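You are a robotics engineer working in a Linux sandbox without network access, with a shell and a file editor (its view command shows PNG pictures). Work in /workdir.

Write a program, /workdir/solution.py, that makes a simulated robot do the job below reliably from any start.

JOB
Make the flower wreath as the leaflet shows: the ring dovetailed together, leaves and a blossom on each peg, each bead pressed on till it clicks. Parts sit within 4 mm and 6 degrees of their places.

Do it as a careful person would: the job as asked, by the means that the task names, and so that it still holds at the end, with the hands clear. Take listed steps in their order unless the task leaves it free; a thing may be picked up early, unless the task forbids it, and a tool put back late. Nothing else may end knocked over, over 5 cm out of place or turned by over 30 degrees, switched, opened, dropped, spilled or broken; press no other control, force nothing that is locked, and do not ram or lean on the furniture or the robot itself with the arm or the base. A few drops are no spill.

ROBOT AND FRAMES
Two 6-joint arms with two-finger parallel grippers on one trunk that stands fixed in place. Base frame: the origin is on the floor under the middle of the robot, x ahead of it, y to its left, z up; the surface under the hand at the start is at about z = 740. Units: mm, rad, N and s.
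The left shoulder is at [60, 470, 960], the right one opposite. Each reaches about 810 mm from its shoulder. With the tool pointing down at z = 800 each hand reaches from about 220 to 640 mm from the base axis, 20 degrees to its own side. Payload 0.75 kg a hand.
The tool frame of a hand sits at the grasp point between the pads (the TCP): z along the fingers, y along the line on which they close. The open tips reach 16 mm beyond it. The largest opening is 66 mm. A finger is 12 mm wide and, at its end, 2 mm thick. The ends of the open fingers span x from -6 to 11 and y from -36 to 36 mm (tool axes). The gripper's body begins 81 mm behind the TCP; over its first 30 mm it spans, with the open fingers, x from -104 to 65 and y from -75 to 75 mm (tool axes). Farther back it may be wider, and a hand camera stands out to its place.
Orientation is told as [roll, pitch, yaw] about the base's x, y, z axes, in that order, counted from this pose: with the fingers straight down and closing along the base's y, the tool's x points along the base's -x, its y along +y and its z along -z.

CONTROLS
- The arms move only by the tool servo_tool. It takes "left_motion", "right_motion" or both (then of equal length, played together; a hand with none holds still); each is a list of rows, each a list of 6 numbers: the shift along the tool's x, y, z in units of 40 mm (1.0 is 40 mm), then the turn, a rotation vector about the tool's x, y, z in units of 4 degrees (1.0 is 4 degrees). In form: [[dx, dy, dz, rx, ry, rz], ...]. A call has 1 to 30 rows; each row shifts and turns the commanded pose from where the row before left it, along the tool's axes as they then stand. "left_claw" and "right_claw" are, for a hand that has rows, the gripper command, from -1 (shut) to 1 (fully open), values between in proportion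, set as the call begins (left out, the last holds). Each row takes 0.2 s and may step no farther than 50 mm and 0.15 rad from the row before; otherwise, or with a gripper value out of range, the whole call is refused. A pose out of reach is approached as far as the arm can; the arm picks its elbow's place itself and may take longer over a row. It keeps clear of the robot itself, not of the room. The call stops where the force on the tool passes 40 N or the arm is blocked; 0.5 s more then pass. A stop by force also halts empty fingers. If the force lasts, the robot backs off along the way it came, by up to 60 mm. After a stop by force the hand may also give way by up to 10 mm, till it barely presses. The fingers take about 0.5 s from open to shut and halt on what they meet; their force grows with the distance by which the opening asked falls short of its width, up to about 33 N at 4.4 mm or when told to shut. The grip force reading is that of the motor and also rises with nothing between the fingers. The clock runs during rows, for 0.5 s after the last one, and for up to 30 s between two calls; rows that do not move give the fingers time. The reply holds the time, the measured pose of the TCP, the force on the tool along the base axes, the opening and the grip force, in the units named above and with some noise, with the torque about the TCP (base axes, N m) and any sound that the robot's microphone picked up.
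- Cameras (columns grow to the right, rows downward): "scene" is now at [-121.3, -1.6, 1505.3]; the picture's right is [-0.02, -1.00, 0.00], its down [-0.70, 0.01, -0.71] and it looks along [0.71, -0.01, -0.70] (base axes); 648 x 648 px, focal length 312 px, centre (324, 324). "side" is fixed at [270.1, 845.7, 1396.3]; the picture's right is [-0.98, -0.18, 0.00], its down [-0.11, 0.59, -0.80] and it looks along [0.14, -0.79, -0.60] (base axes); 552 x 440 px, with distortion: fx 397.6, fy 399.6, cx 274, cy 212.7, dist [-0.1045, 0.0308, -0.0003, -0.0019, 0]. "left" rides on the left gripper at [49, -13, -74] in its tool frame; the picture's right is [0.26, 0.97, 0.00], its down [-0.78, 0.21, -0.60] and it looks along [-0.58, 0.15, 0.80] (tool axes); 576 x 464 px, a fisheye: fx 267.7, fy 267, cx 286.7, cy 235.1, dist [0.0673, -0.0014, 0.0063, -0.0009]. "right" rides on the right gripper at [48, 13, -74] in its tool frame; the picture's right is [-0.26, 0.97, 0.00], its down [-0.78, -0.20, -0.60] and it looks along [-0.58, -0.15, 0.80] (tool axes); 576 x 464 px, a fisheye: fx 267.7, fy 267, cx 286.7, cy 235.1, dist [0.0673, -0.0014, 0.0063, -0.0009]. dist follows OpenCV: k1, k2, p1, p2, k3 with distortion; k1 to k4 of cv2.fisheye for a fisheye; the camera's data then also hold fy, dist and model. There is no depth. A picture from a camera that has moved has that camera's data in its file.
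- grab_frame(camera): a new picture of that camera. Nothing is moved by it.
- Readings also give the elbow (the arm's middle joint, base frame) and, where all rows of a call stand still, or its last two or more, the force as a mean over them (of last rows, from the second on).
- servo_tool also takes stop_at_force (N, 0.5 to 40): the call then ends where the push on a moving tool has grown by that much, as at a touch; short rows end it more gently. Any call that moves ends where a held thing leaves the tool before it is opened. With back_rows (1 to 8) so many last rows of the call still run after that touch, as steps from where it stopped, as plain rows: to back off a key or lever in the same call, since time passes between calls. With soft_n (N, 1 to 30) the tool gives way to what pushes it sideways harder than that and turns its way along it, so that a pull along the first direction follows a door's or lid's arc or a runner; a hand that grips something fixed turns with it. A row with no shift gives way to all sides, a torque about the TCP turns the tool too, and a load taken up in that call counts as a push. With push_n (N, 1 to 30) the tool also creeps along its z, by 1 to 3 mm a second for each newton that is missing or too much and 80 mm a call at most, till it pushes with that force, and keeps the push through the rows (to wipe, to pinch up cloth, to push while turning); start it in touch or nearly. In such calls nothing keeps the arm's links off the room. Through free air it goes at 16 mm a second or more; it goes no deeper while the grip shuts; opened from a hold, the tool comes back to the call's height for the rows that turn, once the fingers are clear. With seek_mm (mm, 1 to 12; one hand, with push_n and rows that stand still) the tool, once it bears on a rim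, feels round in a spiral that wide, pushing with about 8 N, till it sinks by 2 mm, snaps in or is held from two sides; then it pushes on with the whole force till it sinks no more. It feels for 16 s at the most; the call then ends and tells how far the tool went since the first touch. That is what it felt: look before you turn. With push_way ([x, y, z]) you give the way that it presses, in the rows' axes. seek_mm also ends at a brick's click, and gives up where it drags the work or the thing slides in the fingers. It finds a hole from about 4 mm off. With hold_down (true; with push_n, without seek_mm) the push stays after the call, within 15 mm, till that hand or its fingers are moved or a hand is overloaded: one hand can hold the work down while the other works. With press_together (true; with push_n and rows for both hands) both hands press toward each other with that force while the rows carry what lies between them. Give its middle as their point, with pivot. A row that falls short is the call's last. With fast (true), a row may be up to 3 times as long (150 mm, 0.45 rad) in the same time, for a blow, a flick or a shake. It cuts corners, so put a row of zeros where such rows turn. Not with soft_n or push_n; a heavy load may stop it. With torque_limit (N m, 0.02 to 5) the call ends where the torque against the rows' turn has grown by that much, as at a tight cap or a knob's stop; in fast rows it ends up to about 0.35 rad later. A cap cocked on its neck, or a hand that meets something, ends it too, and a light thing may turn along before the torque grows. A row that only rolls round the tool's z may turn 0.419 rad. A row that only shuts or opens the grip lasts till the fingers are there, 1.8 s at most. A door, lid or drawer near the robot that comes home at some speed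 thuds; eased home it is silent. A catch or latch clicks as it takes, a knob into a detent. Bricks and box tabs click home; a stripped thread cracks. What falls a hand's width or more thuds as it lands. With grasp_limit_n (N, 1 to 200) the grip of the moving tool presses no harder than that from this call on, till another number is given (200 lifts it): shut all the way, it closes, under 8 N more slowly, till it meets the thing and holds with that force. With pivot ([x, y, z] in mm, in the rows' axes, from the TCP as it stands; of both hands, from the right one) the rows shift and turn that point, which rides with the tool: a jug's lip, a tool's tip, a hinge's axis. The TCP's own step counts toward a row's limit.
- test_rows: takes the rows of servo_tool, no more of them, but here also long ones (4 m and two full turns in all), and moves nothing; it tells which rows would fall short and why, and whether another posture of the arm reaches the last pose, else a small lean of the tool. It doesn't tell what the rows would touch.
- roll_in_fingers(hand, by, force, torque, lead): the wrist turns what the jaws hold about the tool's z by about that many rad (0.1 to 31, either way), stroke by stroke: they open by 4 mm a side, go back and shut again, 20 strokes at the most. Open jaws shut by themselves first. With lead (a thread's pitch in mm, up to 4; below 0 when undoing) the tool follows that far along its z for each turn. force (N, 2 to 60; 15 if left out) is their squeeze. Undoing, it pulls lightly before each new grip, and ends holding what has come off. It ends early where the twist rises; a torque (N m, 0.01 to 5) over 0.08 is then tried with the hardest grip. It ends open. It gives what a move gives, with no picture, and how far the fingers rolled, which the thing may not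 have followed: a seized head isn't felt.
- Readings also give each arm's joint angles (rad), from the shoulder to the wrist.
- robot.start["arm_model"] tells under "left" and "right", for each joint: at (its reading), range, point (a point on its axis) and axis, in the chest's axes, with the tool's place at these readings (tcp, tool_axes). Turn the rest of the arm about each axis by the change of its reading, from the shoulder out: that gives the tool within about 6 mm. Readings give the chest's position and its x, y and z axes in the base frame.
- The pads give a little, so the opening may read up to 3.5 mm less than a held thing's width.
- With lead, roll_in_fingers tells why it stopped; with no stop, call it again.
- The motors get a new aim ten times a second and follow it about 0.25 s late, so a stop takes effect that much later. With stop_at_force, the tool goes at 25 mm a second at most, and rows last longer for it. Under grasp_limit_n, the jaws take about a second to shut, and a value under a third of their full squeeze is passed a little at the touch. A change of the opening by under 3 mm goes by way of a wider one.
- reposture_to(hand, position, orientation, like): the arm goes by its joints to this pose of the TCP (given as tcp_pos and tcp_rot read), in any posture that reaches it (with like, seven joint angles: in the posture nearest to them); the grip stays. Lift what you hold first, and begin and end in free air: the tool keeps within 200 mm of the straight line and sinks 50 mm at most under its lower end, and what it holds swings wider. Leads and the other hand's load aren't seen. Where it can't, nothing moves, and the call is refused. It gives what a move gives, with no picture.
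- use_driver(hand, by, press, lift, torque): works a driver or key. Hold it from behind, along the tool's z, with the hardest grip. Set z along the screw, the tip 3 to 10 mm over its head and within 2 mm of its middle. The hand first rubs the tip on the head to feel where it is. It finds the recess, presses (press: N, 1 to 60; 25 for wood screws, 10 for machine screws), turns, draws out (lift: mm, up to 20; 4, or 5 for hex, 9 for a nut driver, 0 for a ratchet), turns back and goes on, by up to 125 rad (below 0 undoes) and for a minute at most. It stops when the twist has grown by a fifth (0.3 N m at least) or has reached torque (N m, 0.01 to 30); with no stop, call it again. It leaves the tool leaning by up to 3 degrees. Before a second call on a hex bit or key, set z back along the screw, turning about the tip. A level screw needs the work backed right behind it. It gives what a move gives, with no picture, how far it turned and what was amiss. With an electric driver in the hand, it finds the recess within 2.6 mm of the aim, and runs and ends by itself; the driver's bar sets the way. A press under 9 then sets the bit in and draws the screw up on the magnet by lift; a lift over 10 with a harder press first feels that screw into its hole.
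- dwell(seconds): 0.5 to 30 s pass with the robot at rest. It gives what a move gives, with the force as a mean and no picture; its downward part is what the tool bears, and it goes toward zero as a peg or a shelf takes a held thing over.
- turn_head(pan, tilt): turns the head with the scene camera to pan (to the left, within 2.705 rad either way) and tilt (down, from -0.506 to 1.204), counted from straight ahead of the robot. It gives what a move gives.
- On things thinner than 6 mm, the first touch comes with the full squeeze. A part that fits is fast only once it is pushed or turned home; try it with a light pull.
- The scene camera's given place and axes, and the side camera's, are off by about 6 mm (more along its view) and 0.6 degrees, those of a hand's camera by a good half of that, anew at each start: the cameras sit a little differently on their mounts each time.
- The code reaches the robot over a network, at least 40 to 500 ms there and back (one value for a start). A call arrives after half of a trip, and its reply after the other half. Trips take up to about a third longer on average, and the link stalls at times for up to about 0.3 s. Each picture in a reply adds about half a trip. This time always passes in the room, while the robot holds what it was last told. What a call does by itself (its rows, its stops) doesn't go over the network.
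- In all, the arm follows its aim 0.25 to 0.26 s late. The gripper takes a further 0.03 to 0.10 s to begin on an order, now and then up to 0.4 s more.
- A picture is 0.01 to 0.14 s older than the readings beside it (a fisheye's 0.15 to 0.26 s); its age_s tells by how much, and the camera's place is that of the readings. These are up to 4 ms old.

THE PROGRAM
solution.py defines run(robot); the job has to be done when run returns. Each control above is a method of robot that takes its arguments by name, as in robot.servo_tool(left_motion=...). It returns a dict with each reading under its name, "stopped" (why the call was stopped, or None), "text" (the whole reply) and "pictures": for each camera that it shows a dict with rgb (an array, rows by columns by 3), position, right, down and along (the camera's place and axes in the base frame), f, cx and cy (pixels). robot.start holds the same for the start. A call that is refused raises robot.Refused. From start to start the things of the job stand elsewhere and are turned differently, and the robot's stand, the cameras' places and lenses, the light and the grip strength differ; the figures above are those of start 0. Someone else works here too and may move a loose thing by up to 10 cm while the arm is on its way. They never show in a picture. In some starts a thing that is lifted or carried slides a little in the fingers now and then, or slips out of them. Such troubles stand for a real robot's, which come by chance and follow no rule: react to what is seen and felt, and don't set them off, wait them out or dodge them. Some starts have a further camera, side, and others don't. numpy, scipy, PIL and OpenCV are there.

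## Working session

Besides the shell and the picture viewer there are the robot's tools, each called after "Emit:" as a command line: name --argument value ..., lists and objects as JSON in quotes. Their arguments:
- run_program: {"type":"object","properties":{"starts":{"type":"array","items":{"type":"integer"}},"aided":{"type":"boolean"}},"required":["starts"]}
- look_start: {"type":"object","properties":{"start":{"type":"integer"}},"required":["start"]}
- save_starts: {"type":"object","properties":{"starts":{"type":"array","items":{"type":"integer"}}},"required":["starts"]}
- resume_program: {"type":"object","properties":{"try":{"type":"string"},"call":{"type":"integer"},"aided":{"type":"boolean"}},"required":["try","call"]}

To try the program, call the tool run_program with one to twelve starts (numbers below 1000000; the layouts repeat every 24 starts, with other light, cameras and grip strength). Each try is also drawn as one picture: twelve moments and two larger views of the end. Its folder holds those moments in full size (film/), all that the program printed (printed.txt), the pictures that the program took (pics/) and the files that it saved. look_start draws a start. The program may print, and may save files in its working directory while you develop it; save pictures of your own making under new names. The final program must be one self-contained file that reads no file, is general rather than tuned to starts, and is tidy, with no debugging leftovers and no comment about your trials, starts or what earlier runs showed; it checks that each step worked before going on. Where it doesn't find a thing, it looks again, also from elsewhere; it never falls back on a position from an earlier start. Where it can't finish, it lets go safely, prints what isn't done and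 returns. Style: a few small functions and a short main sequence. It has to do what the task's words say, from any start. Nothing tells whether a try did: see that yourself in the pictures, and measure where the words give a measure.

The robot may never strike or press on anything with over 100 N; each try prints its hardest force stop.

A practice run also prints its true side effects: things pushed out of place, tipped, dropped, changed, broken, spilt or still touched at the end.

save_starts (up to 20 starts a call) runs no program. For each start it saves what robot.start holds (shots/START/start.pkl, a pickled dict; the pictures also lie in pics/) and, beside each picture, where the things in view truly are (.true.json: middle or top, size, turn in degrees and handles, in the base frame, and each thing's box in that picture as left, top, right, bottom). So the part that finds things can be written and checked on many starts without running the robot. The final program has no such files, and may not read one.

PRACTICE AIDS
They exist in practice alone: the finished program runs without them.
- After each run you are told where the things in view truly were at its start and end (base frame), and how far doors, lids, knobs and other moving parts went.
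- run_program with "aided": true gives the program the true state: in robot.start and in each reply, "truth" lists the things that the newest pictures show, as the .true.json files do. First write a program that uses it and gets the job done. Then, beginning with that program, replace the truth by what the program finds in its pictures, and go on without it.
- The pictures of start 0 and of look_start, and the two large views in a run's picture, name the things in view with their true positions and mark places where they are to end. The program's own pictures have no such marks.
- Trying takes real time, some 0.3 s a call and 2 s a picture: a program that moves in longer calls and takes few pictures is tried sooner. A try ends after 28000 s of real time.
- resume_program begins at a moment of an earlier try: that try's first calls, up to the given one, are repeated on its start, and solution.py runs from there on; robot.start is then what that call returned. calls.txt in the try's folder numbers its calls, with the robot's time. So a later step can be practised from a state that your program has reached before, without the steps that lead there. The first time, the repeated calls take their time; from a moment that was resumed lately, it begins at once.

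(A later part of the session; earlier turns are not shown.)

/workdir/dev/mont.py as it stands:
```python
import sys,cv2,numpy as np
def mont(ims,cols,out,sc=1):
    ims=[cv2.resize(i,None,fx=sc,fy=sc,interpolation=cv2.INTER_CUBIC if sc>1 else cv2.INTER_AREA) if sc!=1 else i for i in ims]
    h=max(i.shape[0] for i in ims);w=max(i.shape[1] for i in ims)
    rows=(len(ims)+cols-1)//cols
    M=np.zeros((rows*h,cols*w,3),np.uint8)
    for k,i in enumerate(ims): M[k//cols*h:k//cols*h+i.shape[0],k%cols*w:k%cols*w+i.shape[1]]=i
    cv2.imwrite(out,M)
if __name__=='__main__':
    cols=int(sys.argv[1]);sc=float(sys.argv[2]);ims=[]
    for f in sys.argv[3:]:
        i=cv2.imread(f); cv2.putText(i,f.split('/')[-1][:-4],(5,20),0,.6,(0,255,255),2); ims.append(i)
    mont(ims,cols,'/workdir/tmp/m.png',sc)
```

```bash
cd /workdir && cat src/h_main.py dev/debug.py dev/build.py dev/sub.py dev/rp.py dev/see.py
```

```text
# ------------------------------------------------------------------------------ the job

def seek(world, thing, camera, view, low, high):
    """Searches a picture for a lost thing. Tells whether there is a place where it may lie."""
    world.hide_leaflet(view)
    twins = [other.at for other in world.of_kind(thing.kind) if other is not thing]
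    z = TABLE + 7 - thing.solids[0].low
    for score, T in search(view, thing.kind, low, high, z, SETS[thing.kind]):
        if score > (0.15 if thing.kind == "bow" else 0.33) and all(norm(at[:2] - T[:2, 3]) > 14 + thing.size / 5 for at in twins):
            world.spot(thing, T, camera)
            return True
    return False


def inspect(world, at, distance, heading=0.0):
    """Brings the nearer hand's camera over a point. Gives that arm."""
    arm = min(world.arms, key=lambda arm: norm(at - arm.shoulder[:3, 3]) + 100 * arm.parked)
    hand = viewpoint(arm, at, distance, heading)
    if hand is None:
        raise Trouble("a part lies out of reach")
    make_way(world, arm)
    travel(world, arm, hand, 66)
    return arm


def find_again(world, thing):
    """Looks for a lost thing round where it was, then with the head, then with the hands all over the table."""
    sweep = list(at_height(grid((400, -480), (600, 560), 200).reshape(-1, 2), TABLE))
    last = np.r_[thing.at[:2], TABLE]
    for turn, at in enumerate([last, None, last, *sorted(sweep, key=lambda at: norm(at - last))]):
        if at is None:
            make_way(world, None)
            found = seek(world, thing, world.head, world.head.view(), *AREA[0])
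        else:
            arm = inspect(world, at, 130, turn)
            view = arm.view()
            arm.hide_hand(view)
            if thing in world.study(arm, view, [thing]):
                return
            found = seek(world, thing, arm, view, at[:2] - 160, at[:2] + 160)
        if found and not world.look(inspect(world, thing.at, 80, turn), thing):
            return
    raise Trouble(f"a {thing.kind} is nowhere to be seen")


def recover(world, trouble):
    """Gets the hands free and clear after a mishap, and finds what has gone astray."""
    lost = [trouble.thing] if isinstance(trouble, Lost) else []
    for arm in world.arms:
        thing = arm.held
        if not arm.parked:
            travel(world, arm, arm.hand())
            arm.reposture(arm.joints_for(raised(arm.hand(), 30)))
        if thing and arm.opening > 3:
            set_down(world, arm, nearest_spot(world, arm))
        elif thing:
            world.detach(arm)
            world.spot(thing, flat(thing.T, TABLE + 7 - thing.solids[0].low), arm)
            lost.append(thing)
    for thing in set(lost):
        find_again(world, thing)


def advance(world, kind, k, bow):
    """Does the next thing toward getting a part of this kind into place number k."""
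    ring = world.ring()
    goal = bow if kind == "bow" else gap_in(ring, k) if kind == "segment" else flat(ring[k].T, MAT) @ SEATS[kind]
    wreath = world.wreath() if k else {}
    loose = [thing for thing in world.parts if thing not in wreath.values()]
    blockers = in_the_way(world, kind, goal, loose)
    places = lambda kind: {j: (ring[0].T if k else bow) @ round_ring(j * pi / 3) @ SEATS[kind]
                           for j in PLACES[kind] if (kind, j) not in wreath}
    thing = choose(world, [thing for thing in loose if thing.kind == kind], places(kind), k, blockers)
    for other in blockers:
        if other is not thing:
            return lay_down(world, move_aside(world, other, list(places(other.kind).values())))
    move = direct_moves(world, thing, [goal])[0]
    if move.cost > DETOUR * (1 + thing.detours):
        thing.detours += 1
        return lay_down(world, move_aside(world, thing, [goal]))
    pick(world, move)
    if kind == "bow":
        return set_down(world, move.arm, goal)
    if kind == "segment":
        dovetail(world, move.arm, k)
    else:
        thread(world, move.arm, k, SEATS[kind] @ inv(goal) @ move.goal)
    let_go(world, move.arm)


def steps_left(world, bow, last):
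    """The places that are still empty, in the leaflet's order."""
    steps = [("bow", 0)] + [("segment", k) for k in (*range(1, last), *range(5, last - 1, -1))]
    steps += [(kind, k) for layer in (["leaf"] * 5, BLOSSOM_ORDER) for k, kind in enumerate(layer, 1)]
    wreath = world.wreath()
    if len(wreath) == 1 and norm(step_to(bow, wreath["bow", 0].T) * (1, 1, 1, RING, RING, RING)) > 15:
        return steps
    return [step for step in steps if step not in wreath]


def run(robot):
    world = World(robot)
    make_way(world, None)
    robot.turn_head(pan=0.1, tilt=0.5)
    world.survey()
    for arm in world.arms[::-1]:
        get_bearings(world, arm)
    world.mark_stands()
    bow, last = plan_ring(world)
    tries, trouble = collections.Counter(), None
    while (steps := steps_left(world, bow, last)) and tries[steps[0]] < 8:
        tries[steps[0]] += 1
        try:
            if trouble:
                recover(world, trouble)
            else:
                advance(world, *steps[0], bow)
            trouble = None
        except Trouble as mishap:
            trouble = mishap
    make_way(world, None)
import pickle as _pk, time as _time, traceback as _tb, zlib as _zl
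np.set_printoptions(precision=1,suppress=True,linewidth=200)
_G=dict(clock=0,pic=0,calls=0,truth=None,snaps=[],moves=[],fits=[],world=None)
_out=open('log.txt','w');_print=print
def print(*a): _print(*a,file=_out,flush=True)
def _say(*a): print('%4.0f'%_G['clock'],*a)
def _f(T): return '(%.1f %.1f %.1f y%.1f t%.1f)'%(*T[:3,3],np.degrees(yaw_of(T)),np.degrees(tilt_of(T)))
def _s(s): return '[%.1f %.1f %.1f|%.1f %.1f %.1f]'%(*s[:3],*np.degrees(s[3:]))
def _name(t):
    w=_G['world'];return t.kind[:2]+str(w.of_kind(t.kind).index(t))
class _Robot:
    def __init__(s,r): s.r=r;s.start=r.start;s.Refused=r.Refused
    def __getattr__(s,n):
        def call(**k):
            o=getattr(s.r,n)(**k);_G['calls']+=1;_G['clock']=o.get('clock',_G['clock']);_G['truth']=o.get('truth');_G['reply']=o
            if n=='grab_frame': _G['pic']+=1;_G['meta']={a:b for a,b in o['pictures'][k['camera']].items() if a!='rgb'}
            if o.get('stopped'): _say('STOPPED',o['stopped'])
            for l in o['text'].split('\n'):
                if n!='grab_frame' and not l.startswith(('left_','right_','clock','chest','head pan','left joints allow','right joints allow')): _say('TEXT',l[:150])
            return o
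        return call
def _state(w,P=True):
    return dict(P=_zl.compress(np.triu(w.belief.P).tobytes(),1) if P else None,n=len(w.belief.P),things=[(t.kind,t.T.copy(),t.holder.side if t.holder else None,getattr(t,'span',None),g,{k:v for k,v in vars(t).items() if k not in('T','solids','holder','span','views')}) for g in('boards','parts','fixtures') for t in getattr(w,g)],
        cams=[{k:(v.copy() if hasattr(v,'copy') else v) for k,v in vars(a).items() if k not in('robot','belief','held')} for a in [w.head]+w.arms],middle=getattr(w,'middle',None))
def _wrap(owner,name,after=None,before=None):
    g=globals()
    if not owner and name not in g: return
    f=getattr(owner,name) if owner else g[name]
    def h(*a,**k):
        if before: before(*a,**k)
        r=f(*a,**k)
        if after: after(r,*a,**k)
        return r
    if owner: setattr(owner,name,h)
    else: g[name]=h
def _pre_study(w,cam,view,wanted=()): _G['pre']=_state(w);_G['t']=_time.process_time()
def _post_study(seen,w,cam,view,wanted=()):
    _G['snaps'].append(dict(pic=_G['pic'],meta=_G['meta'],cam=getattr(cam,'side','head'),pre=_G['pre'],post=_state(w,False),wanted=[_name(t) for t in wanted],seen=[_name(t) for t in seen],truth=_G['truth'],call=_G['calls']))
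    _say(' look#%d'%_G['pic'],getattr(cam,'side','head')[0],' '.join(sorted(_name(t) for t in seen)),*['MISS '+_name(t) for t in wanted if t not in seen],'%.1fs'%(_time.process_time()-_G['t']))
_wrap(World,'study',_post_study,_pre_study)
_wrap(World,'__init__',lambda r,w,*a:_G.update(world=w))
_wrap(World,'survey',lambda r,w,*a:_say('survey',' '.join('%s%.2f'%(_name(t),getattr(t,'score',9)) for t in w.parts if getattr(t,'score',9)<.55),'mat',_f(w.boards[0].T)))
_wrap(Arm,'find_fingers',lambda r,a,v:_say('fingers',r,_s(step_to(inv(TIPS)@a.given_mount,a.mount))))
def _pre_follow(a,path,*x,**k): _G['mv']=dict(side=a.side,q0=a.q.copy(),c0=a.command.copy(),trim=a.trim.copy(),goal=path[-1].copy(),n=len(path),t=_G['clock'])
def _post_follow(r,a,*x,**k): _G['moves'].append(dict(_G['mv'],q=a.q.copy(),c=a.command.copy(),force=_G['reply'].get(a.side+'_ft_force')))
_wrap(Arm,'follow',_post_follow,_pre_follow)
_wrap(Arm,'grip',lambda r,a,o:_say(' grip %.1f -> %.1f'%(o,a.opening)))
_wrap(None,'plan_ring',lambda r,w:_say('ring',_f(r[0]),r[1],'errors',[np.degrees(a.errors[:6]) for a in w.arms]))
_wrap(None,'pick',None,lambda w,m:_say('PICK call',_G['calls'],_name(m.thing),m.arm.side,'cost %.1f w%.0f'%(m.cost,m.width),_f(m.thing.T),'lean %.0f'%np.degrees(np.arcsin((m.thing.T@m.grasp)[2,0])),'at',m.grasp[:3,3],'to',_f(m.goal)))
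def _pre_line(*a,**k): _G['c']=_G['calls']
_wrap(None,'line_up',lambda r,a,h,t,p=((0,0,0),),*x,**k:_say(' line_up','n',_G['calls']-_G['c'],'off %.2f %.1f'%offset(a,h,p)),_pre_line)
_wrap(None,'sink',lambda r,a,h,*x,**k:_say(' sink n',_G['calls']-_G['c'],'off %.2f %.1f'%offset(a,h)),_pre_line)
_wrap(None,'advance',None,lambda w,kind,k,b:_say('STEP',kind,k))
def _pre_rec(w,t):
    _say('TROUBLE',t,[l.strip().split(', ')[-1] for l in _tb.format_tb(t.__traceback__) for l in l.split('\n')[:1] if not l.endswith('in h')][1:]);_G['troubles']=_G.get('troubles',0)+1
    if _G['troubles']>_MAXT: raise RuntimeError('too many troubles')
_MAXT=4
_wrap(None,'recover',None,_pre_rec)
_wrap(None,'engage',lambda *a,**k:(_G.update(eng=None),_say(' ENGAGED')),lambda w,a,seat,entry,tol,p=((0,0,0),),**k:_G.update(eng=(a,seat,p)))
def _post_look(r,w,arm,*x):
    if _G.get('eng') and arm.held:
        a,seat,p=_G['eng'];D=inv(seat())@a.held.pose;_say('   rel',_s(np.r_[(apply(D,p)-p).mean(0),step_to(np.eye(4),D)[3:]]),'j3 %.2f'%a.q[2])
_wrap(World,'look',_post_look)
def _post_go(r,w,arm):
    t=_G['go'];ring=w.ring();c=[(norm(s[:3]),k,s) for k,g in ring.items() if g is not t for sp in spins(t.kind) for S in ([round_ring(pi/3),round_ring(-pi/3)] if t.kind=='segment' else [SEATS[t.kind]]) for s in [step_to(g.T@S@sp,t.T)] if abs(s[5])<pi/len(spins(t.kind))+.01 and norm(s[:3])<20]
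    _say('PUT',_name(t),_f(t.T),*['%d%s'%(k,_s(s)) for _,k,s in c])
_wrap(None,'let_go',_post_go,lambda w,a:_G.update(go=a.held,eng=None))
_run=run
def run(robot):
    try: _run(_Robot(robot))
    except Exception: print(_tb.format_exc()[-1500:])
    _say('END calls',_G['calls'],'pics',_G['pic'],'cpu %.0f'%_time.process_time())
    _pk.dump(dict(snaps=_G['snaps'],moves=_G['moves'],npic=_G['pic']),open('log.pkl','wb'))
import glob,sys
s='\n\n'.join(open(f).read() for f in sorted(glob.glob('/workdir/src/*.py')))
open('/workdir/dev/sol.py','w').write(s)
if len(sys.argv)>1:
    for f in sys.argv[1:]:
        if f!='final': s+='\n\n'+open('/workdir/dev/'+f).read()
    open('/workdir/solution.py','w').write(s)
def sub(f,a,b):
    import glob
    f=glob.glob('/workdir/src/'+f+'*.py')[0] if len(f)==1 else '/workdir/'+f
    s=open(f).read();assert s.count(a)==1,(f,s.count(a),a);open(f,'w').write(s.replace(a,b))
def redef(f,name,new):
    """replaces a def (top level or method) by new text"""
    import glob,ast
    f=glob.glob('/workdir/src/'+f+'*.py')[0];L=open(f).read().split('\n')
    n=[x for x in ast.walk(ast.parse('\n'.join(L))) if isinstance(x,(ast.FunctionDef,ast.ClassDef)) and x.name==name];assert len(n)==1,(name,len(n))
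    a,b=n[0].lineno-1,n[0].end_lineno
    if not new.strip():
        while b<len(L) and not L[b].strip(): b+=1
    L[a:b]=new.strip('\n').split('\n') if new.strip() else [];open(f,'w').write('\n'.join(L).rstrip('\n')+'\n')
"""replay helpers: load(run) ; world(snap,'pre'|'post') -> (world, camera, view)"""
from sol import *
import pickle,glob,zlib,sys,time
np.set_printoptions(precision=2,suppress=True,linewidth=200)
def f(T): return '(%.1f %.1f %.1f y%.1f t%.1f)'%(*T[:3,3],np.degrees(yaw_of(T)),np.degrees(tilt_of(T)))
def s6(s): return '[%.2f %.2f %.2f|%.2f %.2f %.2f]'%(*s[:3],*np.degrees(s[3:]))
def folder(run):
    a,b=run.split('_') if '_' in run else (None,run)
    return sorted(glob.glob('/workdir/runs/%s_start%s'%('%03d'%int(a) if a else '*',b)))[-1]
def load(run):
    d=folder(run);log=pickle.load(open(d+'/log.pkl','rb'))
    pics=sorted([p for p in glob.glob(d+'/pics/*.png') if '/000_' not in p],key=lambda p:int(p.split('/')[-1].split('_')[0]))
    pics=pics[len(pics)-log.get('npic',len(pics)):]
    log['pics']=pics
    for s in log['snaps']: s['file']=pics[s['pic']-1]
    log['by']={s['pic']:s for s in log['snaps']}
    return log
def name(w,t): return t.kind[:2]+str(w.of_kind(t.kind).index(t))
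def thing(w,n): return [t for t in w.boards+w.parts+w.fixtures if name(w,t)==n][0]
def restore(st):
    w=World.__new__(World);w.robot=None;w.belief=Belief();w.boards,w.parts,w.fixtures=[],[],[]
    if st['P']:
        P=np.frombuffer(zlib.decompress(st['P'])).reshape(st['n'],st['n']);w.belief.P=P+np.triu(P,1).T
    cams=[]
    for cls,d in zip((Head,Arm,Arm),st['cams']):
        c=cls.__new__(cls);c.__dict__.update({k:(v.copy() if hasattr(v,'copy') else v) for k,v in d.items()});c.belief=w.belief;c.held=None;cams.append(c);w.belief.nodes.append(c)
    w.head,w.arms=cams[0],cams[1:];w.middle=st['middle']
    for kind,T,holder,span,g,*more in st['things']:
        t=Thing(kind,T.copy());getattr(w,g).append(t)
        if more: t.__dict__.update(more[0])
        if span is not None: t.span=span;w.belief.nodes.append(t)
        if holder: t.holder=w.arms[holder=='right'];t.holder.held=t
    for k,v in st.get('extra',{}).items(): setattr(w,k,{a:thing(w,b) for a,b in v.items()})
    return w
def world(s,which='pre'):
    w=restore(s[which]);cam={'head':w.head,'left':w.arms[0],'right':w.arms[1]}[s['cam']]
    v=View(dict(s['meta'],rgb=cv2.imread(s['file'])[...,::-1]),cam.eye(),cam.cast)
    if cam is not w.head: cam.hide_hand(v)
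    return w,cam,v
def draw(w,v,sc=1,crop=None,plain=False,label=''):
    im=np.uint8(v.rgb[...,::-1]);x0,y0=0,0
    if crop: x0,y0,x1,y1=crop;im=im[y0:y1,x0:x1]
    im=cv2.resize(im,None,fx=sc,fy=sc,interpolation=cv2.INTER_CUBIC)
    for t in [] if plain else w.boards+w.parts+w.fixtures:
        T=t.pose
        if (inv(v.T)@T)[2,3]<0: continue
        for so in t.solids:
            p=so.edges(lambda p:v.pixels(p,T),apply(inv(T),v.T[:3,3]))[0];px=v.pixels(p,T)
            for q,ok in zip(px,v.shows(px)):
                c=((q-(x0,y0)+.5)*sc-.5).round().astype(int)
                if ok and 0<=c[0]<im.shape[1] and 0<=c[1]<im.shape[0]: im[c[1]:c[1]+1+(sc>1.4),c[0]:c[0]+1+(sc>1.4)]=(0,0,255) if so.hue else (255,255,0)
        c=(v.pixels(t.at[None])[0]-(x0,y0))*sc
        if abs(c).max()<3000: cv2.putText(im,name(w,t),(int(c[0])+12,int(c[1])-12),0,.4,(255,255,255),1)
    cv2.putText(im,label,(5,18),0,.6,(0,255,255),2)
    return im
def refilter(log,first,last):
    """runs the filter anew over snaps first..last (no handling in between)"""
    w=restore(log['by'][first]['pre'])
    for n in range(first,last+1):
        if n not in log['by']: continue
        s=log['by'][n];w0,c0,v=world(s);c=([w.head]+w.arms)[([w0.head]+w0.arms).index(c0)]
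        c.mount,c.opening,c.cast=c0.mount,c0.opening,c0.cast;c.note(c.shoulder@chain(c0.q));v.T=c.eye()
        seen=w.study(c,v,[thing(w,a) for a in s['wanted']])
        yield n,w,c,v,seen
"""see.py RUN n n.. [sc=1] [cols=3] [crop=x0,y0,x1,y1] [pre] [plain]; RUN may be given again between numbers"""
from rp import *
from mont import mont
import os
o=dict(a.split('=') for a in sys.argv if '=' in a);ims=[]
for a in sys.argv[1:]:
    if '_' in a: log=load(a.lstrip('_'))
    elif a[0].isdigit():
        lo,hi=(a.split('-')*2)[:2] if '-' not in a else a.split('-')
        for n in range(int(lo),int(hi)+1):
            if n not in log['by']: ims.append(cv2.imread(log['pics'][n-1]));continue
            w,c,v=world(log['by'][n],'pre' if 'pre' in sys.argv else 'post')
            ims.append(draw(w,v,float(o.get('sc',1)),eval(o.get('crop','None')),'plain' in sys.argv,str(n)))
if os.path.exists('/workdir/tmp/m.png'): os.remove('/workdir/tmp/m.png')
mont(ims,min(len(ims),int(o.get('cols',3))),'/workdir/tmp/m.png')
```

```bash
cd /workdir && python3 dev/build.py debug.py
```

```text
(no output)
```

Emit:
run_program --starts '[0,1,3]' --aided true

```text
start 0: the program ran to its end; ended at 525 s after 293 calls; force stops 0; side effects: none; picture: runs/016_start0/film.png
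truly, at the start (base frame, mm): bow segment middle [606.0, -138.0, 756.0], turned -94.0 degrees; ring segment middle [329.0, -119.0, 758.0], turned -81.0 degrees; leaf spray middle [618.0, -307.0, 762.0], turned -90.0 degrees; felt blossom middle [549.0, -501.0, 763.0], turned -67.0 degrees; ring segment middle [393.0, 422.0, 755.0], turned 101.0 degrees; leaf spray middle [538.0, -307.0, 762.0], turned -90.0 degrees; felt blossom middle [604.0, -421.0, 763.0], turned -44.0 degrees; ring segment middle [537.0, 281.0, 765.0], turned -167.0 degrees; leaf spray middle [458.0, -306.0, 762.0], turned -90.0 degrees; felt blossom middle [498.0, -420.0, 763.0], turned -21.0 degrees; ring segment middle [477.0, -112.0, 758.0], turned -59.0 degrees; leaf spray middle [378.0, -306.0, 762.0], turned -90.0 degrees; felt blossom middle [447.0, -500.0, 763.0], turned 2.0 degrees; ring segment middle [392.0, 114.0, 765.0], turned 50.0 degrees; leaf spray middle [400.0, 266.0, 762.0], turned 0.0 degrees; felt blossom middle [392.0, -420.0, 763.0], turned 25.0 degrees
truly, at the end (base frame, mm): bow segment middle [545.0, -90.0, 756.0], turned -89.0 degrees; ring segment middle [349.0, 123.0, 765.0], turned -89.0 degrees; leaf spray middle [618.0, -307.0, 762.0], turned -90.0 degrees; felt blossom middle [549.0, -501.0, 763.0], turned -67.0 degrees; ring segment middle [393.0, 422.0, 755.0], turned 101.0 degrees; leaf spray middle [538.0, -307.0, 762.0], turned -90.0 degrees; felt blossom middle [604.0, -421.0, 763.0], turned -44.0 degrees; ring segment middle [537.0, 281.0, 765.0], turned -167.0 degrees; leaf spray middle [458.0, -306.0, 762.0], turned -90.0 degrees; felt blossom middle [498.0, -420.0, 763.0], turned -21.0 degrees; ring segment middle [491.0, -12.0, 758.0],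 turned -29.0 degrees; leaf spray middle [378.0, -306.0, 762.0], turned -90.0 degrees; felt blossom middle [447.0, -500.0, 763.0], turned 2.0 degrees; ring segment middle [401.0, -12.0, 758.0], turned 31.0 degrees; leaf spray middle [400.0, 266.0, 762.0], turned 0.0 degrees; felt blossom middle [392.0, -420.0, 763.0], turned 25.0 degrees

start 1: the program ran to its end; ended at 364 s after 224 calls; force stops 0; side effects: none; picture: runs/016_start1/film.png
truly, at the start (base frame, mm): bow segment middle [478.0, 39.0, 756.0], turned -76.0 degrees; ring segment middle [494.0, 188.0, 763.0], turned 102.0 degrees; leaf spray middle [598.0, -174.0, 762.0], turned -92.0 degrees; felt blossom middle [522.0, -365.0, 763.0], turned -69.0 degrees; ring segment middle [511.0, 553.0, 755.0], turned -177.0 degrees; leaf spray middle [518.0, -171.0, 762.0], turned -92.0 degrees; felt blossom middle [580.0, -287.0, 763.0], turned -46.0 degrees; ring segment middle [400.0, 543.0, 762.0], turned 85.0 degrees; leaf spray middle [439.0, -167.0, 762.0], turned -92.0 degrees; felt blossom middle [474.0, -282.0, 763.0], turned -23.0 degrees; ring segment middle [581.0, 86.0, 758.0], turned -86.0 degrees; leaf spray middle [359.0, -164.0, 762.0], turned -92.0 degrees; felt blossom middle [420.0, -360.0, 763.0], turned 0.0 degrees; ring segment middle [351.0, 197.0, 764.0], turned -96.0 degrees; leaf spray middle [400.0, 416.0, 762.0], turned 0.0 degrees; felt blossom middle [368.0, -278.0, 763.0], turned 23.0 degrees
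truly, at the end (base frame, mm): bow segment middle [522.0, 120.0, 756.0], turned -49.0 degrees; ring segment middle [520.0, 432.0, 765.0], turned 0.0 degrees; leaf spray middle [598.0, -174.0, 762.0], turned -92.0 degrees; felt blossom middle [522.0, -365.0, 763.0], turned -69.0 degrees; ring segment middle [511.0, 553.0, 755.0], turned -177.0 degrees; leaf spray middle [518.0, -171.0, 762.0], turned -92.0 degrees; felt blossom middle [580.0, -287.0, 763.0], turned -46.0 degrees; ring segment middle [400.0, 543.0, 762.0], turned 85.0 degrees; leaf spray middle [439.0, -167.0, 762.0], turned -92.0 degrees; felt blossom middle [474.0, -282.0, 763.0], turned -23.0 degrees; ring segment middle [498.0, 336.0, 765.0], turned 60.0 degrees; leaf spray middle [359.0, -164.0, 762.0], turned -92.0 degrees; felt blossom middle [420.0, -360.0, 763.0], turned 0.0 degrees; ring segment middle [400.0, 281.0, 765.0], turned -29.0 degrees; leaf spray middle [400.0, 416.0, 762.0], turned 0.0 degrees; felt blossom middle [368.0, -278.0, 763.0], turned 23.0 degrees

start 3: the program ran to its end; ended at 1626 s after 948 calls; force stops 0; side effects: wreath arc5 is still touched; picture: runs/016_start3/film.png
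truly, at the start (base frame, mm): bow segment middle [457.0, -40.0, 756.0], turned -3.0 degrees; ring segment middle [565.0, 16.0, 758.0], turned -93.0 degrees; leaf spray middle [583.0, -235.0, 762.0], turned -90.0 degrees; felt blossom middle [517.0, -430.0, 763.0], turned -67.0 degrees; ring segment middle [595.0, 174.0, 765.0], turned -22.0 degrees; leaf spray middle [503.0, -235.0, 762.0], turned -90.0 degrees; felt blossom middle [571.0, -349.0, 763.0], turned -44.0 degrees; ring segment middle [634.0, 480.0, 761.0], turned 7.0 degrees; leaf spray middle [424.0, -236.0, 762.0], turned -90.0 degrees; felt blossom middle [465.0, -349.0, 763.0], turned -21.0 degrees; ring segment middle [427.0, 176.0, 765.0], turned -143.0 degrees; leaf spray middle [344.0, -237.0, 762.0], turned -90.0 degrees; felt blossom middle [415.0, -429.0, 763.0], turned 2.0 degrees; ring segment middle [409.0, 278.0, 765.0], turned 0.0 degrees; leaf spray middle [400.0, 366.0, 762.0], turned 0.0 degrees; felt blossom middle [358.0, -350.0, 763.0], turned 25.0 degrees
truly, at the end (base frame, mm): bow segment middle [510.0, 72.0, 756.0], turned -39.0 degrees; ring segment middle [498.0, 361.0, 765.0], turned -121.0 degrees; leaf spray middle [583.0, -235.0, 762.0], turned -90.0 degrees; felt blossom middle [517.0, -430.0, 763.0], turned -67.0 degrees; ring segment middle [478.0, -93.0, 758.0], turned -156.0 degrees; leaf spray middle [503.0, -235.0, 762.0], turned -90.0 degrees; felt blossom middle [571.0, -349.0, 763.0], turned -44.0 degrees; ring segment middle [634.0, 480.0, 761.0], turned 6.0 degrees; leaf spray middle [424.0, -236.0, 762.0], turned -90.0 degrees; felt blossom middle [465.0, -349.0, 763.0], turned -21.0 degrees; ring segment middle [535.0, -21.0, 758.0], turned -98.0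 degrees; leaf spray middle [344.0, -237.0, 762.0], turned -90.0 degrees; felt blossom middle [415.0, -429.0, 763.0], turned 2.0 degrees; ring segment middle [391.0, -90.0, 819.0], turned 144.0 degrees; leaf spray middle [400.0, 366.0, 762.0], turned 0.0 degrees; felt blossom middle [358.0, -350.0, 763.0], turned 25.0 degrees
```

```bash
cd /workdir && cut -c1-170 runs/016_start0/log.txt | grep -v "^ *[0-9]*  look#[0-9]* [lr] [a-z0-9 ]* [0-9.]*s$" | head -150
```

```text
   8 survey bo00.38 mat (480.0 -92.0 740.0 y0.0 t0.0)
  13 fingers True [5.5 -0.9 0.6|-0.1 0.1 0.4]
  48 fingers True [-1.0 -0.4 -4.8|-0.1 0.0 0.0]
  81 ring (546.3 -83.3 743.0 y0.0 t0.0) 3 errors [array([-0.5,  0.6, -0.7,  2.2,  0.2,  0.3]), array([-1.4, -0.4,  0.4,  4. , -2.4,  1.8])]
  81 STEP bow 0
  81 PICK call 35 se2 left cost 3.2 w42 (486.4 -109.2 743.2 y30.7 t0.1) lean 30 at [-6.9 35.6  4.2] to (536.0 156.0 750.0 y90.0 t0.0)
  96  line_up n 2 off 1.08 1.3
  99  sink n 2 off 0.56 -0.8
 100  grip 0.0 -> 40.5
 113  line_up n 4 off 0.40 1.6
 114  sink n 1 off 1.06 0.4
 116  grip 51.5 -> 51.5
 119 PUT se2 (533.1 155.6 749.8 y90.0 t0.0)
 119 STEP bow 0
 119 PICK call 60 bo0 right cost 2.3 w42 (608.1 -138.2 743.8 y-4.0 t0.2) lean 21 at [ -6.9 -35.6   3.9] to (546.3 -83.3 743.0 y0.0 t0.0)
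 140  line_up n 2 off 0.84 0.2
 142  sink n 1 off 0.33 0.2
 143  grip 0.0 -> 40.5
 152  line_up n 2 off 1.86 0.9
 153  sink n 1 off 1.88 0.6
 154  grip 51.5 -> 51.6
 157 PUT bo0 (547.1 -86.7 743.0 y-0.0 t0.0)
 157 STEP segment 1
 157 PICK call 85 be1 right cost 1.2 w16 (443.3 16.8 753.1 y-0.8 t3.5) lean 21 at [-0.   0.  -0.6] to (344.0 -204.0 750.0 y-150.0 t0.0)
 184  line_up n 2 off 0.75 0.9
 185  sink n 1 off 0.69 -0.3
 186  grip 0.0 -> 14.7
 198  line_up n 2 off 0.91 1.2
 202  sink n 3 off 1.43 5.2
 204  grip 25.8 -> 25.4
 207 PUT be1 (345.0 -203.9 757.1 y-149.9 t0.8)
 207 STEP segment 1
 207 PICK call 110 se2 left cost 2.1 w42 (534.8 152.6 749.9 y89.9 t0.1) lean 21 at [-1.7 18.1  3.9] to (503.4 -7.8 743.0 y59.6 t0.0)
 226  line_up n 2 off 0.48 1.6
 229  sink n 2 off 0.67 -2.0
 230  grip 0.0 -> 41.8
 242  line_up n 4 off 0.48 -1.3
 243  sink n 1 off 1.29 -0.1
 243    rel [-2.1 1.3 9.3|-3.3 0.3 -0.2] j3 1.07
 244    rel [-1.3 3.4 9.4|-3.3 -0.2 -0.1] j3 1.08
 246  line_up n 1 off 0.40 -0.6
 249  sink n 2 off 2.36 0.8
 249    rel [-0.8 0.6 8.3|-1.8 -0.0 0.2] j3 0.98
 250    rel [-0.2 2.3 11.3|-1.7 -0.1 0.1] j3 0.99
 256  line_up n 5 off 0.71 -1.2
 258  sink n 2 off 2.08 1.9
 258    rel [-1.1 0.0 9.2|-1.6 -0.0 0.0] j3 0.92
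 260    rel [-1.7 1.4 12.1|-1.8 -0.2 -0.1] j3 0.93
 262  line_up n 1 off 0.45 -1.1
 263  sink n 1 off 1.08 1.2
 263    rel [0.5 1.1 7.2|-0.6 -0.3 -0.2] j3 0.88
 263  ENGAGED
 267  sink n 3 off 2.53 1.3
 270  grip 52.3 -> 52.6
 273 PUT se2 (499.4 -11.3 742.8 y60.6 t0.0) 0[-0.2 0.1 -0.7|-0.0 0.1 -0.1]
 273 STEP segment 2
 273 PICK call 162 be0 left cost 0.5 w16 (367.3 11.9 757.2 y-0.9 t3.4) lean 11 at [-0.  0. -1.] to (416.0 204.0 757.0 y-90.0 t0.0)
 291  line_up n 2 off 0.22 0.4
 292  sink n 1 off 0.41 -0.0
 294  grip 0.0 -> 0.0
 294 TROUBLE the grasp of the bead failed ['in advance', 'in lay_down', 'in pick']
 301 STEP segment 2
 301 PICK call 177 se1 left cost 3.3 w42 (399.7 111.8 748.0 y139.6 t0.9) lean 12 at [ -6.9 -35.6   3.5] to (409.1 -11.9 743.0 y120.8 t0.0)
 313  line_up n 2 off 0.28 1.2
 314  sink n 1 off 0.92 0.3
 316  grip 0.0 -> 40.2
 332  line_up n 8 off 0.45 -1.2
 333  sink n 1 off 0.24 -0.1
 333    rel [0.7 1.0 5.0|-0.0 0.0 0.3] j3 0.89
 333  ENGAGED
 335  sink n 1 off 1.78 0.6
 336  grip 51.2 -> 51.6
 339 PUT se1 (406.1 -12.1 743.0 y120.7 t0.0) 1[0.1 0.3 -0.1|-0.0 0.0 -0.3]
 339 STEP segment 5
 339 PICK call 206 se0 right cost 1.0 w42 (343.6 -118.4 743.6 y8.9 t0.5) lean 0 at [0. 0. 3.] to (504.0 -174.9 743.0 y-59.2 t0.0)
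 360  line_up n 2 off 1.20 1.6
 362  sink n 1 off 0.62 0.1
 363  grip 0.0 -> 41.6
 369  look#52 r le1 le3 le4 ma0 se0 se1 se2 tr0 MISS bo0 0.2s
 369 TROUBLE the bow does not show where it was ['in advance', 'in dovetail', 'in hover', 'in expect']
 415  line_up n 9 off 80.28 42.8
 426  sink n 3 off 70.67 53.7
 427  grip 52.3 -> 52.5
 430  look#55 r ma0 se1 se2 tr1 MISS se0 0.2s
 430 TROUBLE the segment does not show where it was ['in recover', 'in set_down', 'in let_go', 'in expect']
 451  look#56 l be1 le2 ma0 se1 se2 se3 se4 tr1 MISS se0 0.2s
 453 STEP segment 5
 453 PICK call 256 se0 right cost 1.9 w42 (334.4 65.7 750.0 y1.9 t0.5) lean -11 at [ -1.7 -18.1   3.5] to (505.4 -175.9 743.0 y-59.3 t0.0)
 473  line_up n 1 off 0.51 1.9
 474  sink n 1 off 0.91 -1.6
 475  grip 0.0 -> 41.2
 481  look#60 r le1 le3 ma0 se0 se1 se2 tr0 MISS bo0 0.1s
 481 TROUBLE the bow does not show where it was ['in advance', 'in dovetail', 'in hover', 'in expect']
 512  line_up n 9 off 14.41 56.4
 521  sink n 3 off 5.60 54.8
 522  grip 51.5 -> 51.5
 525  look#63 r be0 le2 ma0 se1 se2 tr1 MISS se0 0.2s
 525 TROUBLE the segment does not show where it was ['in recover', 'in set_down', 'in let_go', 'in expect']
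Traceback (most recent call last):
  File "solution.py", line 1512, in run
    try: _run(_Robot(robot))
         ~~~~^^^^^^^^^^^^^^^
  File "solution.py", line 1434, in run
    recover(world, trouble)
    ~~~~~~~^^^^^^^^^^^^^^^^
  File "solution.py", line 1472, in h
    if before: before(*a,**k)
               ~~~~~~^^^^^^^^
  File "solution.py", line 1498, in _pre_rec
    if _G['troubles']>_MAXT: raise RuntimeError('too many troubles')
                             ^^^^^^^^^^^^^^^^^^^^^^^^^^^^^^^^^^^^^^^
RuntimeError: too many troubles

 525 END calls 293 pics 63 cpu 19
```

```bash
cd /workdir && ls -la --time-style=full-iso runs/016_start*/log.txt runs/016_start*/film.png; cut -c1-170 runs/016_start1/log.txt | grep -v "^ *[0-9]*  look#[0-9]* [lr] [a-z0-9 ]* [0-9.]*s$" | grep -v "line_up\|sink n\|grip " | head -40; cut -c1-170 runs/016_start3/log.txt | grep -v "^ *[0-9]*  look#[0-9]* [lr] [a-z0-9 ]* [0-9.]*s$" | head -130; tail -1 runs/016_start3/log.txt
```

```text
-rw-r--r-- 1 agent agent  974633 1970-01-01 00:00:00.000000000 +0000 runs/016_start0/film.png
-rw-r--r-- 1 agent agent    7631 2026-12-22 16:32:56.958005839 +0000 runs/016_start0/log.txt
-rw-r--r-- 1 agent agent 1048116 1970-01-01 00:00:00.000000000 +0000 runs/016_start1/film.png
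-rw-r--r-- 1 agent agent    6177 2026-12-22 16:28:36.377996315 +0000 runs/016_start1/log.txt
-rw-r--r-- 1 agent agent  971018 1970-01-01 00:00:00.000000000 +0000 runs/016_start3/film.png
-rw-r--r-- 1 agent agent   22236 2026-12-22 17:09:56.154086949 +0000 runs/016_start3/log.txt
  12 survey bo00.32 be40.29 mat (484.0 60.0 740.0 y0.0 t0.0)
  19 fingers True [1.1 3.1 -6.8|-0.3 -0.0 -0.1]
  67 fingers True [0.6 0.4 -4.6|-0.0 0.1 -0.3]
  89 ring (510.7 103.5 743.0 y40.0 t0.0) 2 errors [array([ 0.1, -0.3,  0.1, -1.9,  0. ,  1.5]), array([ 0.6,  0.6, -0.8, -2.7, -0.2, -1.3])]
  89 STEP bow 0
  89 PICK call 36 se0 left cost 1.9 w42 (578.5 78.0 743.1 y4.2 t0.1) lean 21 at [-6.9 35.6  3.9] to (488.0 324.0 750.0 y150.0 t0.0)
 131 PUT se0 (486.9 321.8 749.6 y149.7 t0.0)
 131 STEP bow 0
 131 PICK call 60 se1 left cost 0.6 w42 (483.6 171.7 747.8 y-168.1 t5.0) lean 6 at [0.  0.  3.5] to (512.0 420.0 750.0 y90.0 t0.0)
 171 PUT se1 (512.8 420.1 749.7 y89.8 t0.0)
 171 STEP bow 0
 171 PICK call 86 bo0 left cost 2.0 w42 (465.6 26.1 743.6 y13.6 t0.3) lean -11 at [-2.1 19.8  3.5] to (510.7 103.5 743.0 y40.0 t0.0)
 199 PUT bo0 (510.0 102.3 742.9 y40.2 t0.0)
 199 STEP segment 1
 199 PICK call 108 se2 left cost 0.6 w42 (350.7 186.2 749.5 y-6.2 t5.7) lean 17 at [0.  0.  3.5] to (420.6 134.5 743.0 y100.2 t0.0)
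 218  look#31 l be0 be1 be2 le2 ma0 se2 tr1 MISS bo0 0.1s
 218 TROUBLE the bow does not show where it was ['in advance', 'in dovetail', 'in hover', 'in expect']
 237 PUT se2 (392.9 274.2 749.5 y60.3 t0.0)
 240 STEP segment 1
 240 PICK call 138 se2 left cost 0.7 w42 (390.4 274.5 749.6 y60.4 t0.0) lean 11 at [0.  0.  3.5] to (418.5 136.4 743.0 y100.4 t0.0)
 259  look#38 l be0 be1 be2 le2 ma0 se2 tr1 MISS bo0 0.1s
 259 TROUBLE the bow does not show where it was ['in advance', 'in dovetail', 'in hover', 'in expect']
 276 PUT se2 (392.0 275.1 749.5 y60.1 t0.0)
 279 STEP segment 1
 279 PICK call 166 se2 left cost 0.7 w42 (391.3 275.5 749.6 y60.1 t0.0) lean 11 at [0.  0.  3.5] to (418.2 137.1 743.0 y100.5 t0.0)
 295  look#45 l be0 be1 be2 le2 ma0 se2 tr1 MISS bo0 0.1s
 295 TROUBLE the bow does not show where it was ['in advance', 'in dovetail', 'in hover', 'in expect']
 312 PUT se2 (390.8 274.5 749.5 y60.1 t0.0)
 316 STEP segment 1
 316 PICK call 192 se2 left cost 0.7 w42 (390.5 274.8 749.6 y60.1 t0.0) lean 11 at [0.  0.  3.5] to (417.5 137.1 743.0 y100.7 t0.0)
 333  look#52 l be0 be1 be2 le2 ma0 se2 tr1 MISS bo0 0.1s
 333 TROUBLE the bow does not show where it was ['in advance', 'in dovetail', 'in hover', 'in expect']
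 352 PUT se2 (392.4 274.1 749.6 y60.3 t0.0)
 364 END calls 224 pics 56 cpu 16
   9 survey bo00.30 mat (492.0 20.0 740.0 y0.0 t0.0)
  14 fingers True [0.6 -4.0 -0.8|-0.2 -0.0 -0.1]
  51 fingers True [1.4 0.0 -0.8|-0.0 0.1 -0.4]
  74 ring (496.6 87.2 743.0 y50.0 t0.0) 1 errors [array([ 2. , -3. ,  0.5, -3.4, -2.1,  7.4]), array([ 0.4,  0.2, -0.7,  1.1,  1.2,  6.1])]
  74 STEP bow 0
  74 PICK call 33 se2 left cost 2.8 w42 (559.4 32.7 743.2 y-1.7 t0.1) lean 30 at [-6.9 35.6  4.2] to (488.0 372.0 750.0 y-30.0 t0.0)
  89  line_up n 1 off 1.46 1.5
  90  sink n 1 off 1.49 -1.0
  92  grip 0.0 -> 40.6
 104  line_up n 2 off 0.71 2.3
 106  sink n 2 off 0.15 -0.3
 108  grip 51.6 -> 51.8
 111 PUT se2 (485.7 372.0 749.6 y-30.1 t0.0)
 111 STEP bow 0
 111 PICK call 55 bo0 left cost 5.4 w42 (445.4 -31.1 744.1 y87.7 t0.6) lean 30 at [ -6.9 -35.6   4.2] to (496.6 87.2 743.0 y50.0 t0.0)
 133  line_up n 1 off 0.61 -0.1
 135  sink n 1 off 0.98 -0.6
 136  grip 0.0 -> 40.9
 161  line_up n 1 off 2.11 1.0
 165  sink n 3 off 1.40 2.0
 167  grip 51.9 -> 51.6
 170 PUT bo0 (496.3 85.7 744.5 y50.2 t1.4)
 170 STEP segment 5
 170 PICK call 80 se4 left cost 1.4 w42 (582.0 193.2 750.6 y68.9 t0.3) lean 21 at [-1.7 18.1  3.9] to (536.0 324.0 750.0 y120.0 t0.0)
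 187  line_up n 1 off 1.15 2.1
 190  sink n 2 off 1.62 -0.6
 191  grip 0.0 -> 41.7
 201  line_up n 2 off 0.65 1.8
 205  sink n 3 off 2.02 0.8
 207  grip 52.6 -> 52.4
 210 PUT se4 (537.9 320.3 749.9 y119.7 t0.0)
 210 STEP segment 5
 210 PICK call 104 se1 left cost 6.2 w42 (424.0 184.7 750.4 y-51.7 t0.5) lean 30 at [-6.9 35.6  4.2] to (531.5 -4.0 743.0 y-10.2 t0.0)
 227  line_up n 1 off 0.49 1.7
 228  sink n 1 off 1.31 0.1
 230  grip 0.0 -> 40.6
 243  line_up n 4 off 0.52 -1.3
 244  sink n 1 off 0.90 -0.4
 244    rel [-0.0 -1.0 5.1|-0.0 -0.1 -0.1] j3 0.82
 244  ENGAGED
 248  sink n 2 off 1.74 0.4
 249  grip 51.6 -> 51.4
 252 PUT se1 (531.5 -5.4 743.0 y-10.2 t0.1) 0[0.4 -0.3 -1.7|0.4 0.7 1.0]
 252 STEP segment 4
 252 PICK call 130 se4 left cost 0.7 w42 (538.5 320.7 750.0 y119.6 t0.0) lean 11 at [0.  0.  3.5] to (536.0 276.0 750.0 y30.0 t0.0)
 269  line_up n 2 off 0.56 -0.1
 271  sink n 2 off 0.66 -1.1
 273  grip 0.0 -> 41.7
 290  line_up n 2 off 0.44 2.1
 294  sink n 3 off 2.74 1.2
 295  grip 52.7 -> 52.4
 298 PUT se4 (536.0 274.0 750.0 y29.8 t0.0)
 298 STEP segment 4
 298 PICK call 156 se4 left cost 13.0 w6 (536.0 274.0 750.0 y29.8 t0.0) lean 37 at [ 0.   0.  17.5] to (471.2 -77.7 743.0 y-69.8 t0.0)
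 320  line_up n 2 off 0.19 0.7
 323  sink n 2 off 0.85 -2.6
 325  grip 0.0 -> 7.9
 363  line_up n 9 off 2.63 16.5
 367  sink n 2 off 7.66 29.8
 367    rel [2.0 -2.3 33.1|1.1 -2.0 -0.2] j3 0.46
 369    rel [1.7 -2.8 35.0|1.3 -2.0 -0.3] j3 0.47
 390  line_up n 9 off 4.60 64.8
 396  sink n 2 off 0.35 80.1
 396    rel [5.0 0.5 84.5|1.2 -4.4 0.0] j3 0.30
 398    rel [2.6 -0.6 80.7|1.0 -3.2 -0.0] j3 0.29
 420  line_up n 9 off 10.24 56.8
 426  sink n 2 off 9.29 69.3
 426    rel [-0.6 -0.5 74.6|0.9 -2.8 0.1] j3 0.37
 428    rel [-1.4 -1.1 74.4|0.8 -2.5 0.2] j3 0.39
 450  line_up n 9 off 7.59 61.8
 456  sink n 2 off 5.81 82.2
 456    rel [3.0 0.3 87.1|1.8 -2.6 -0.1] j3 0.27
 458    rel [-9.3 -3.7 71.6|0.6 0.6 0.4] j3 0.35
 480  line_up n 9 off 9.14 43.8
 485  sink n 2 off 6.65 57.0
 485    rel [-0.1 -5.0 56.8|0.6 -0.3 -0.7] j3 0.34
 487    rel [4.3 0.6 67.0|0.8 -1.5 0.1] j3 0.35
 503  line_up n 9 off 0.90 13.3
 506  sink n 2 off 6.29 19.4
 506    rel [4.4 -1.8 23.9|0.6 -1.4 -1.3] j3 0.47
 508    rel [3.9 -2.2 25.1|0.5 -1.2 -1.4] j3 0.47
 520  line_up n 9 off 1.64 5.5
 524  sink n 2 off 5.40 16.7
 524    rel [2.8 -1.4 20.8|0.3 -1.6 -0.2] j3 0.49
 525    rel [1.8 -2.3 21.4|0.3 -1.3 -0.1] j3 0.49
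 539  line_up n 9 off 0.12 14.4
 543  sink n 2 off 6.94 24.4
 543    rel [3.9 -0.6 28.6|0.4 -1.7 0.2] j3 0.47
 545    rel [3.3 -0.3 28.7|0.3 -1.6 0.5] j3 0.46
 559  line_up n 9 off 0.86 11.1
 562  sink n 2 off 6.59 23.0
 562    rel [2.5 1.4 28.2|0.9 -1.9 0.3] j3 0.46
 564    rel [5.4 0.9 33.3|1.0 -2.3 0.2] j3 0.44
 579  line_up n 9 off 1.61 9.4
 582  sink n 2 off 5.96 20.3
 582    rel [3.6 -2.2 24.7|0.6 -1.5 -0.4] j3 0.48
 584    rel [3.5 -2.5 24.5|0.7 -1.4 -0.5] j3 0.48
 600  line_up n 9 off 3.28 11.7
 603  sink n 2 off 7.24 25.1
 603    rel [3.3 1.0 29.6|0.6 -2.0 0.9] j3 0.46
 605    rel [3.0 0.4 30.3|0.6 -1.9 0.9] j3 0.45
 620  line_up n 9 off 1.90 17.8
 624  sink n 2 off 7.52 25.2
 624    rel [3.7 0.8 29.8|0.9 -1.7 0.3] j3 0.47
 626    rel [4.0 -1.6 29.5|0.9 -1.4 -0.3] j3 0.47
 626 TROUBLE the segment does not go in ['in advance', 'in dovetail', 'in engage']
 636    rel [-244.7 171.7 61.2|0.4 -0.6 -20.7] j3 1.32
 638    rel [-244.9 174.5 23.2|0.8 -0.5 -20.6] j3 1.33
 642  line_up n 3 off 1.05 2.2
 644  sink n 1 off 0.87 0.0
 645  grip 15.6 -> 15.6
 648 PUT se4 (533.5 227.5 750.0 y-90.0 t0.0)
 648 STEP segment 4
 648 PICK call 358 se4 left cost 13.0 w6 (533.5 227.5 750.0 y-90.0 t0.0) lean 37 at [ 0.   0.  17.5] to (468.9 -77.6 743.0 y-69.2 t0.0)
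 656  line_up n 2 off 0.30 1.4
 658  sink n 1 off 1.06 -1.0
 659  grip 0.0 -> 4.5
 679  line_up n 9 off 1.82 1.2
 682  sink n 2 off 1.28 1.9
 682    rel [1.4 0.1 7.2|0.3 -0.5 1.7] j3 0.79
 682  ENGAGED
 686  sink n 3 off 3.47 5.2
 688  grip 16.0 -> 16.1
 691 PUT se4 (470.1 -79.3 745.8 y-68.3 t5.3) 5[2.6 1.6 1.0|5.2 2.0 2.2]
 691 STEP segment 4
 691 PICK call 391 se4 right cost 1.4 w42 (470.1 -79.3 745.8 y-68.3 t5.3) lean 16 at [ -1.7 -18.1   3.5] to (467.8 -77.4 743.0 y-70.5 t0.0)
 716  line_up n 2 off 0.41 1.5
 717  sink n 1 off 0.09 -0.3
 718  grip 0.0 -> 41.2
 727  line_up n 2 off 0.39 1.7
1626 END calls 948 pics 179 cpu 38
```

```bash
cd /workdir
cat > dev/lg.sh <<'E'
#!/bin/bash
# lg.sh RUN START [brief]
f=/workdir/runs/$(printf %03d $1)_start$2/log.txt
if [ -n "$3" ]; then cut -c1-150 $f | grep -v "look#[0-9]* [lrh] [a-z0-9 ]* [0-9.]*s$\|line_up\|sink n\|grip \| rel \|STEP\|ENGAGED"
else cut -c1-150 $f | grep -v "look#[0-9]* [lrh] [a-z0-9 ]* [0-9.]*s$"; fi
E
chmod +x dev/lg.sh; dev/lg.sh 16 3 | sed -n 131,175p; dev/lg.sh 16 3 b | sed -n 22,50p; python3 dev/see.py 16_0 52 60 16_1 31 38 cols=2
```

```text
 729  sink n 1 off 2.03 -1.0
 729    rel [1.5 -1.8 4.2|-0.5 -0.1 -1.2] j3 1.33
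 731    rel [0.9 -0.0 13.8|-0.5 -0.3 -0.8] j3 1.32
 735  line_up n 3 off 0.29 0.8
 736  sink n 1 off 0.32 1.2
 736    rel [-0.2 2.5 8.9|2.1 -0.1 0.1] j3 1.32
 738    rel [-0.3 2.9 14.5|2.2 -0.1 0.1] j3 1.31
 747  line_up n 7 off 0.64 1.8
 748  sink n 1 off 0.44 -1.4
 748    rel [1.0 -1.0 5.0|0.5 -0.1 -0.3] j3 1.29
 748  ENGAGED
 750  sink n 1 off 0.85 -0.3
 752  grip 52.2 -> 52.0
 755 PUT se4 (474.4 -80.1 741.5 y-68.3 t1.3) 5[0.0 -0.1 -0.3|-0.4 1.4 -0.6]
 755 STEP segment 3
 755 PICK call 436 se0 left cost 2.1 w42 (399.4 293.3 750.1 y90.5 t0.2) lean 30 at [0.  0.  4.2] to (380.4 -66.4 743.0 y-128.3 t0.0)
 770  look#87 l be0 be2 le2 se2 tr1 MISS se0 0.1s
 770 TROUBLE the segment does not show where it was ['in advance', 'in pick', 'in expect']
 777  look#88 l be0 be1 be2 be3 bo0 le2 se2 se3 tr1 MISS se0 0.2s
 780 STEP segment 3
 780 PICK call 449 se0 left cost 2.8 w42 (377.9 247.1 748.3 y94.8 t0.8) lean 20 at [ -1.7 -18.1   3.9] to (380.2 -66.7 743.0 y-128.3 t0.0)
 789  line_up n 2 off 0.50 0.2
 790  sink n 1 off 0.44 -0.7
 792  grip 0.0 -> 41.5
 814  line_up n 3 off 0.34 -1.2
 816  sink n 1 off 1.65 0.4
 816    rel [3.3 1.1 8.6|2.4 -0.7 -0.5] j3 1.05
 817    rel [5.2 -2.1 9.2|2.0 -0.5 2.1] j3 1.05
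 822  line_up n 3 off 0.53 0.9
 824  sink n 2 off 0.92 0.7
 824    rel [3.6 0.2 8.7|2.6 -0.4 -0.4] j3 0.99
 826    rel [3.2 -2.4 8.5|2.1 -0.1 -1.0] j3 0.99
 830  line_up n 3 off 0.27 -1.4
 833  sink n 2 off 1.45 -2.6
 833    rel [3.7 -1.2 9.8|5.5 -0.6 -2.0] j3 0.90
 835    rel [3.3 -3.8 9.3|5.1 -0.2 -2.2] j3 0.90
 840  line_up n 4 off 0.22 -0.6
 843  sink n 2 off 1.29 0.0
 843    rel [2.9 0.9 7.2|2.0 -0.0 -0.1] j3 0.64
 845    rel [4.9 0.1 13.3|2.2 0.2 -0.2] j3 0.64
 848  line_up n 2 off 0.45 0.5
 849  sink n 1 off 0.30 -0.2
 849    rel [3.1 -1.0 7.4|2.3 -0.5 -0.1] j3 0.53
 851    rel [1.7 -4.3 11.0|2.1 -0.5 -2.6] j3 0.51
 871  line_up n 9 off 7.43 57.7
 755 PICK call 436 se0 left cost 2.1 w42 (399.4 293.3 750.1 y90.5 t0.2) lean 30 at [0.  0.  4.2] to (380.4 -66.4 743.0 y-128.3 t0.0)
 770  look#87 l be0 be2 le2 se2 tr1 MISS se0 0.1s
 770 TROUBLE the segment does not show where it was ['in advance', 'in pick', 'in expect']
 777  look#88 l be0 be1 be2 be3 bo0 le2 se2 se3 tr1 MISS se0 0.2s
 780 PICK call 449 se0 left cost 2.8 w42 (377.9 247.1 748.3 y94.8 t0.8) lean 20 at [ -1.7 -18.1   3.9] to (380.2 -66.7 743.0 y-128.3 t0.0)
1042 TROUBLE the segment does not go in ['in advance', 'in dovetail', 'in engage']
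1067 PUT se0 (395.1 227.0 749.8 y89.9 t0.0)
1067 PICK call 616 se0 left cost 2.4 w42 (395.1 227.0 749.8 y89.9 t0.0) lean 30 at [0.  0.  4.2] to (381.5 -71.1 743.0 y-127.0 t0.0)
1336 TROUBLE the segment does not go in ['in advance', 'in dovetail', 'in engage']
1362 PUT se0 (394.0 226.9 749.6 y90.0 t0.0)
1362 PICK call 790 se0 left cost 2.4 w42 (394.0 226.9 749.6 y90.0 t0.0) lean 30 at [0.  0.  4.2] to (380.7 -73.0 743.0 y-125.8 t0.0)
1626 TROUBLE the segment does not go in ['in advance', 'in dovetail', 'in engage']
Traceback (most recent call last):
  File "solution.py", line 1512, in run
    try: _run(_Robot(robot))
         ~~~~^^^^^^^^^^^^^^^
  File "solution.py", line 1434, in run
    recover(world, trouble)
    ~~~~~~~^^^^^^^^^^^^^^^^
  File "solution.py", line 1472, in h
    if before: before(*a,**k)
               ~~~~~~^^^^^^^^
  File "solution.py", line 1498, in _pre_rec
    if _G['troubles']>_MAXT: raise RuntimeError('too many troubles')
                             ^^^^^^^^^^^^^^^^^^^^^^^^^^^^^^^^^^^^^^^
RuntimeError: too many troubles

1626 END calls 948 pics 179 cpu 38
```

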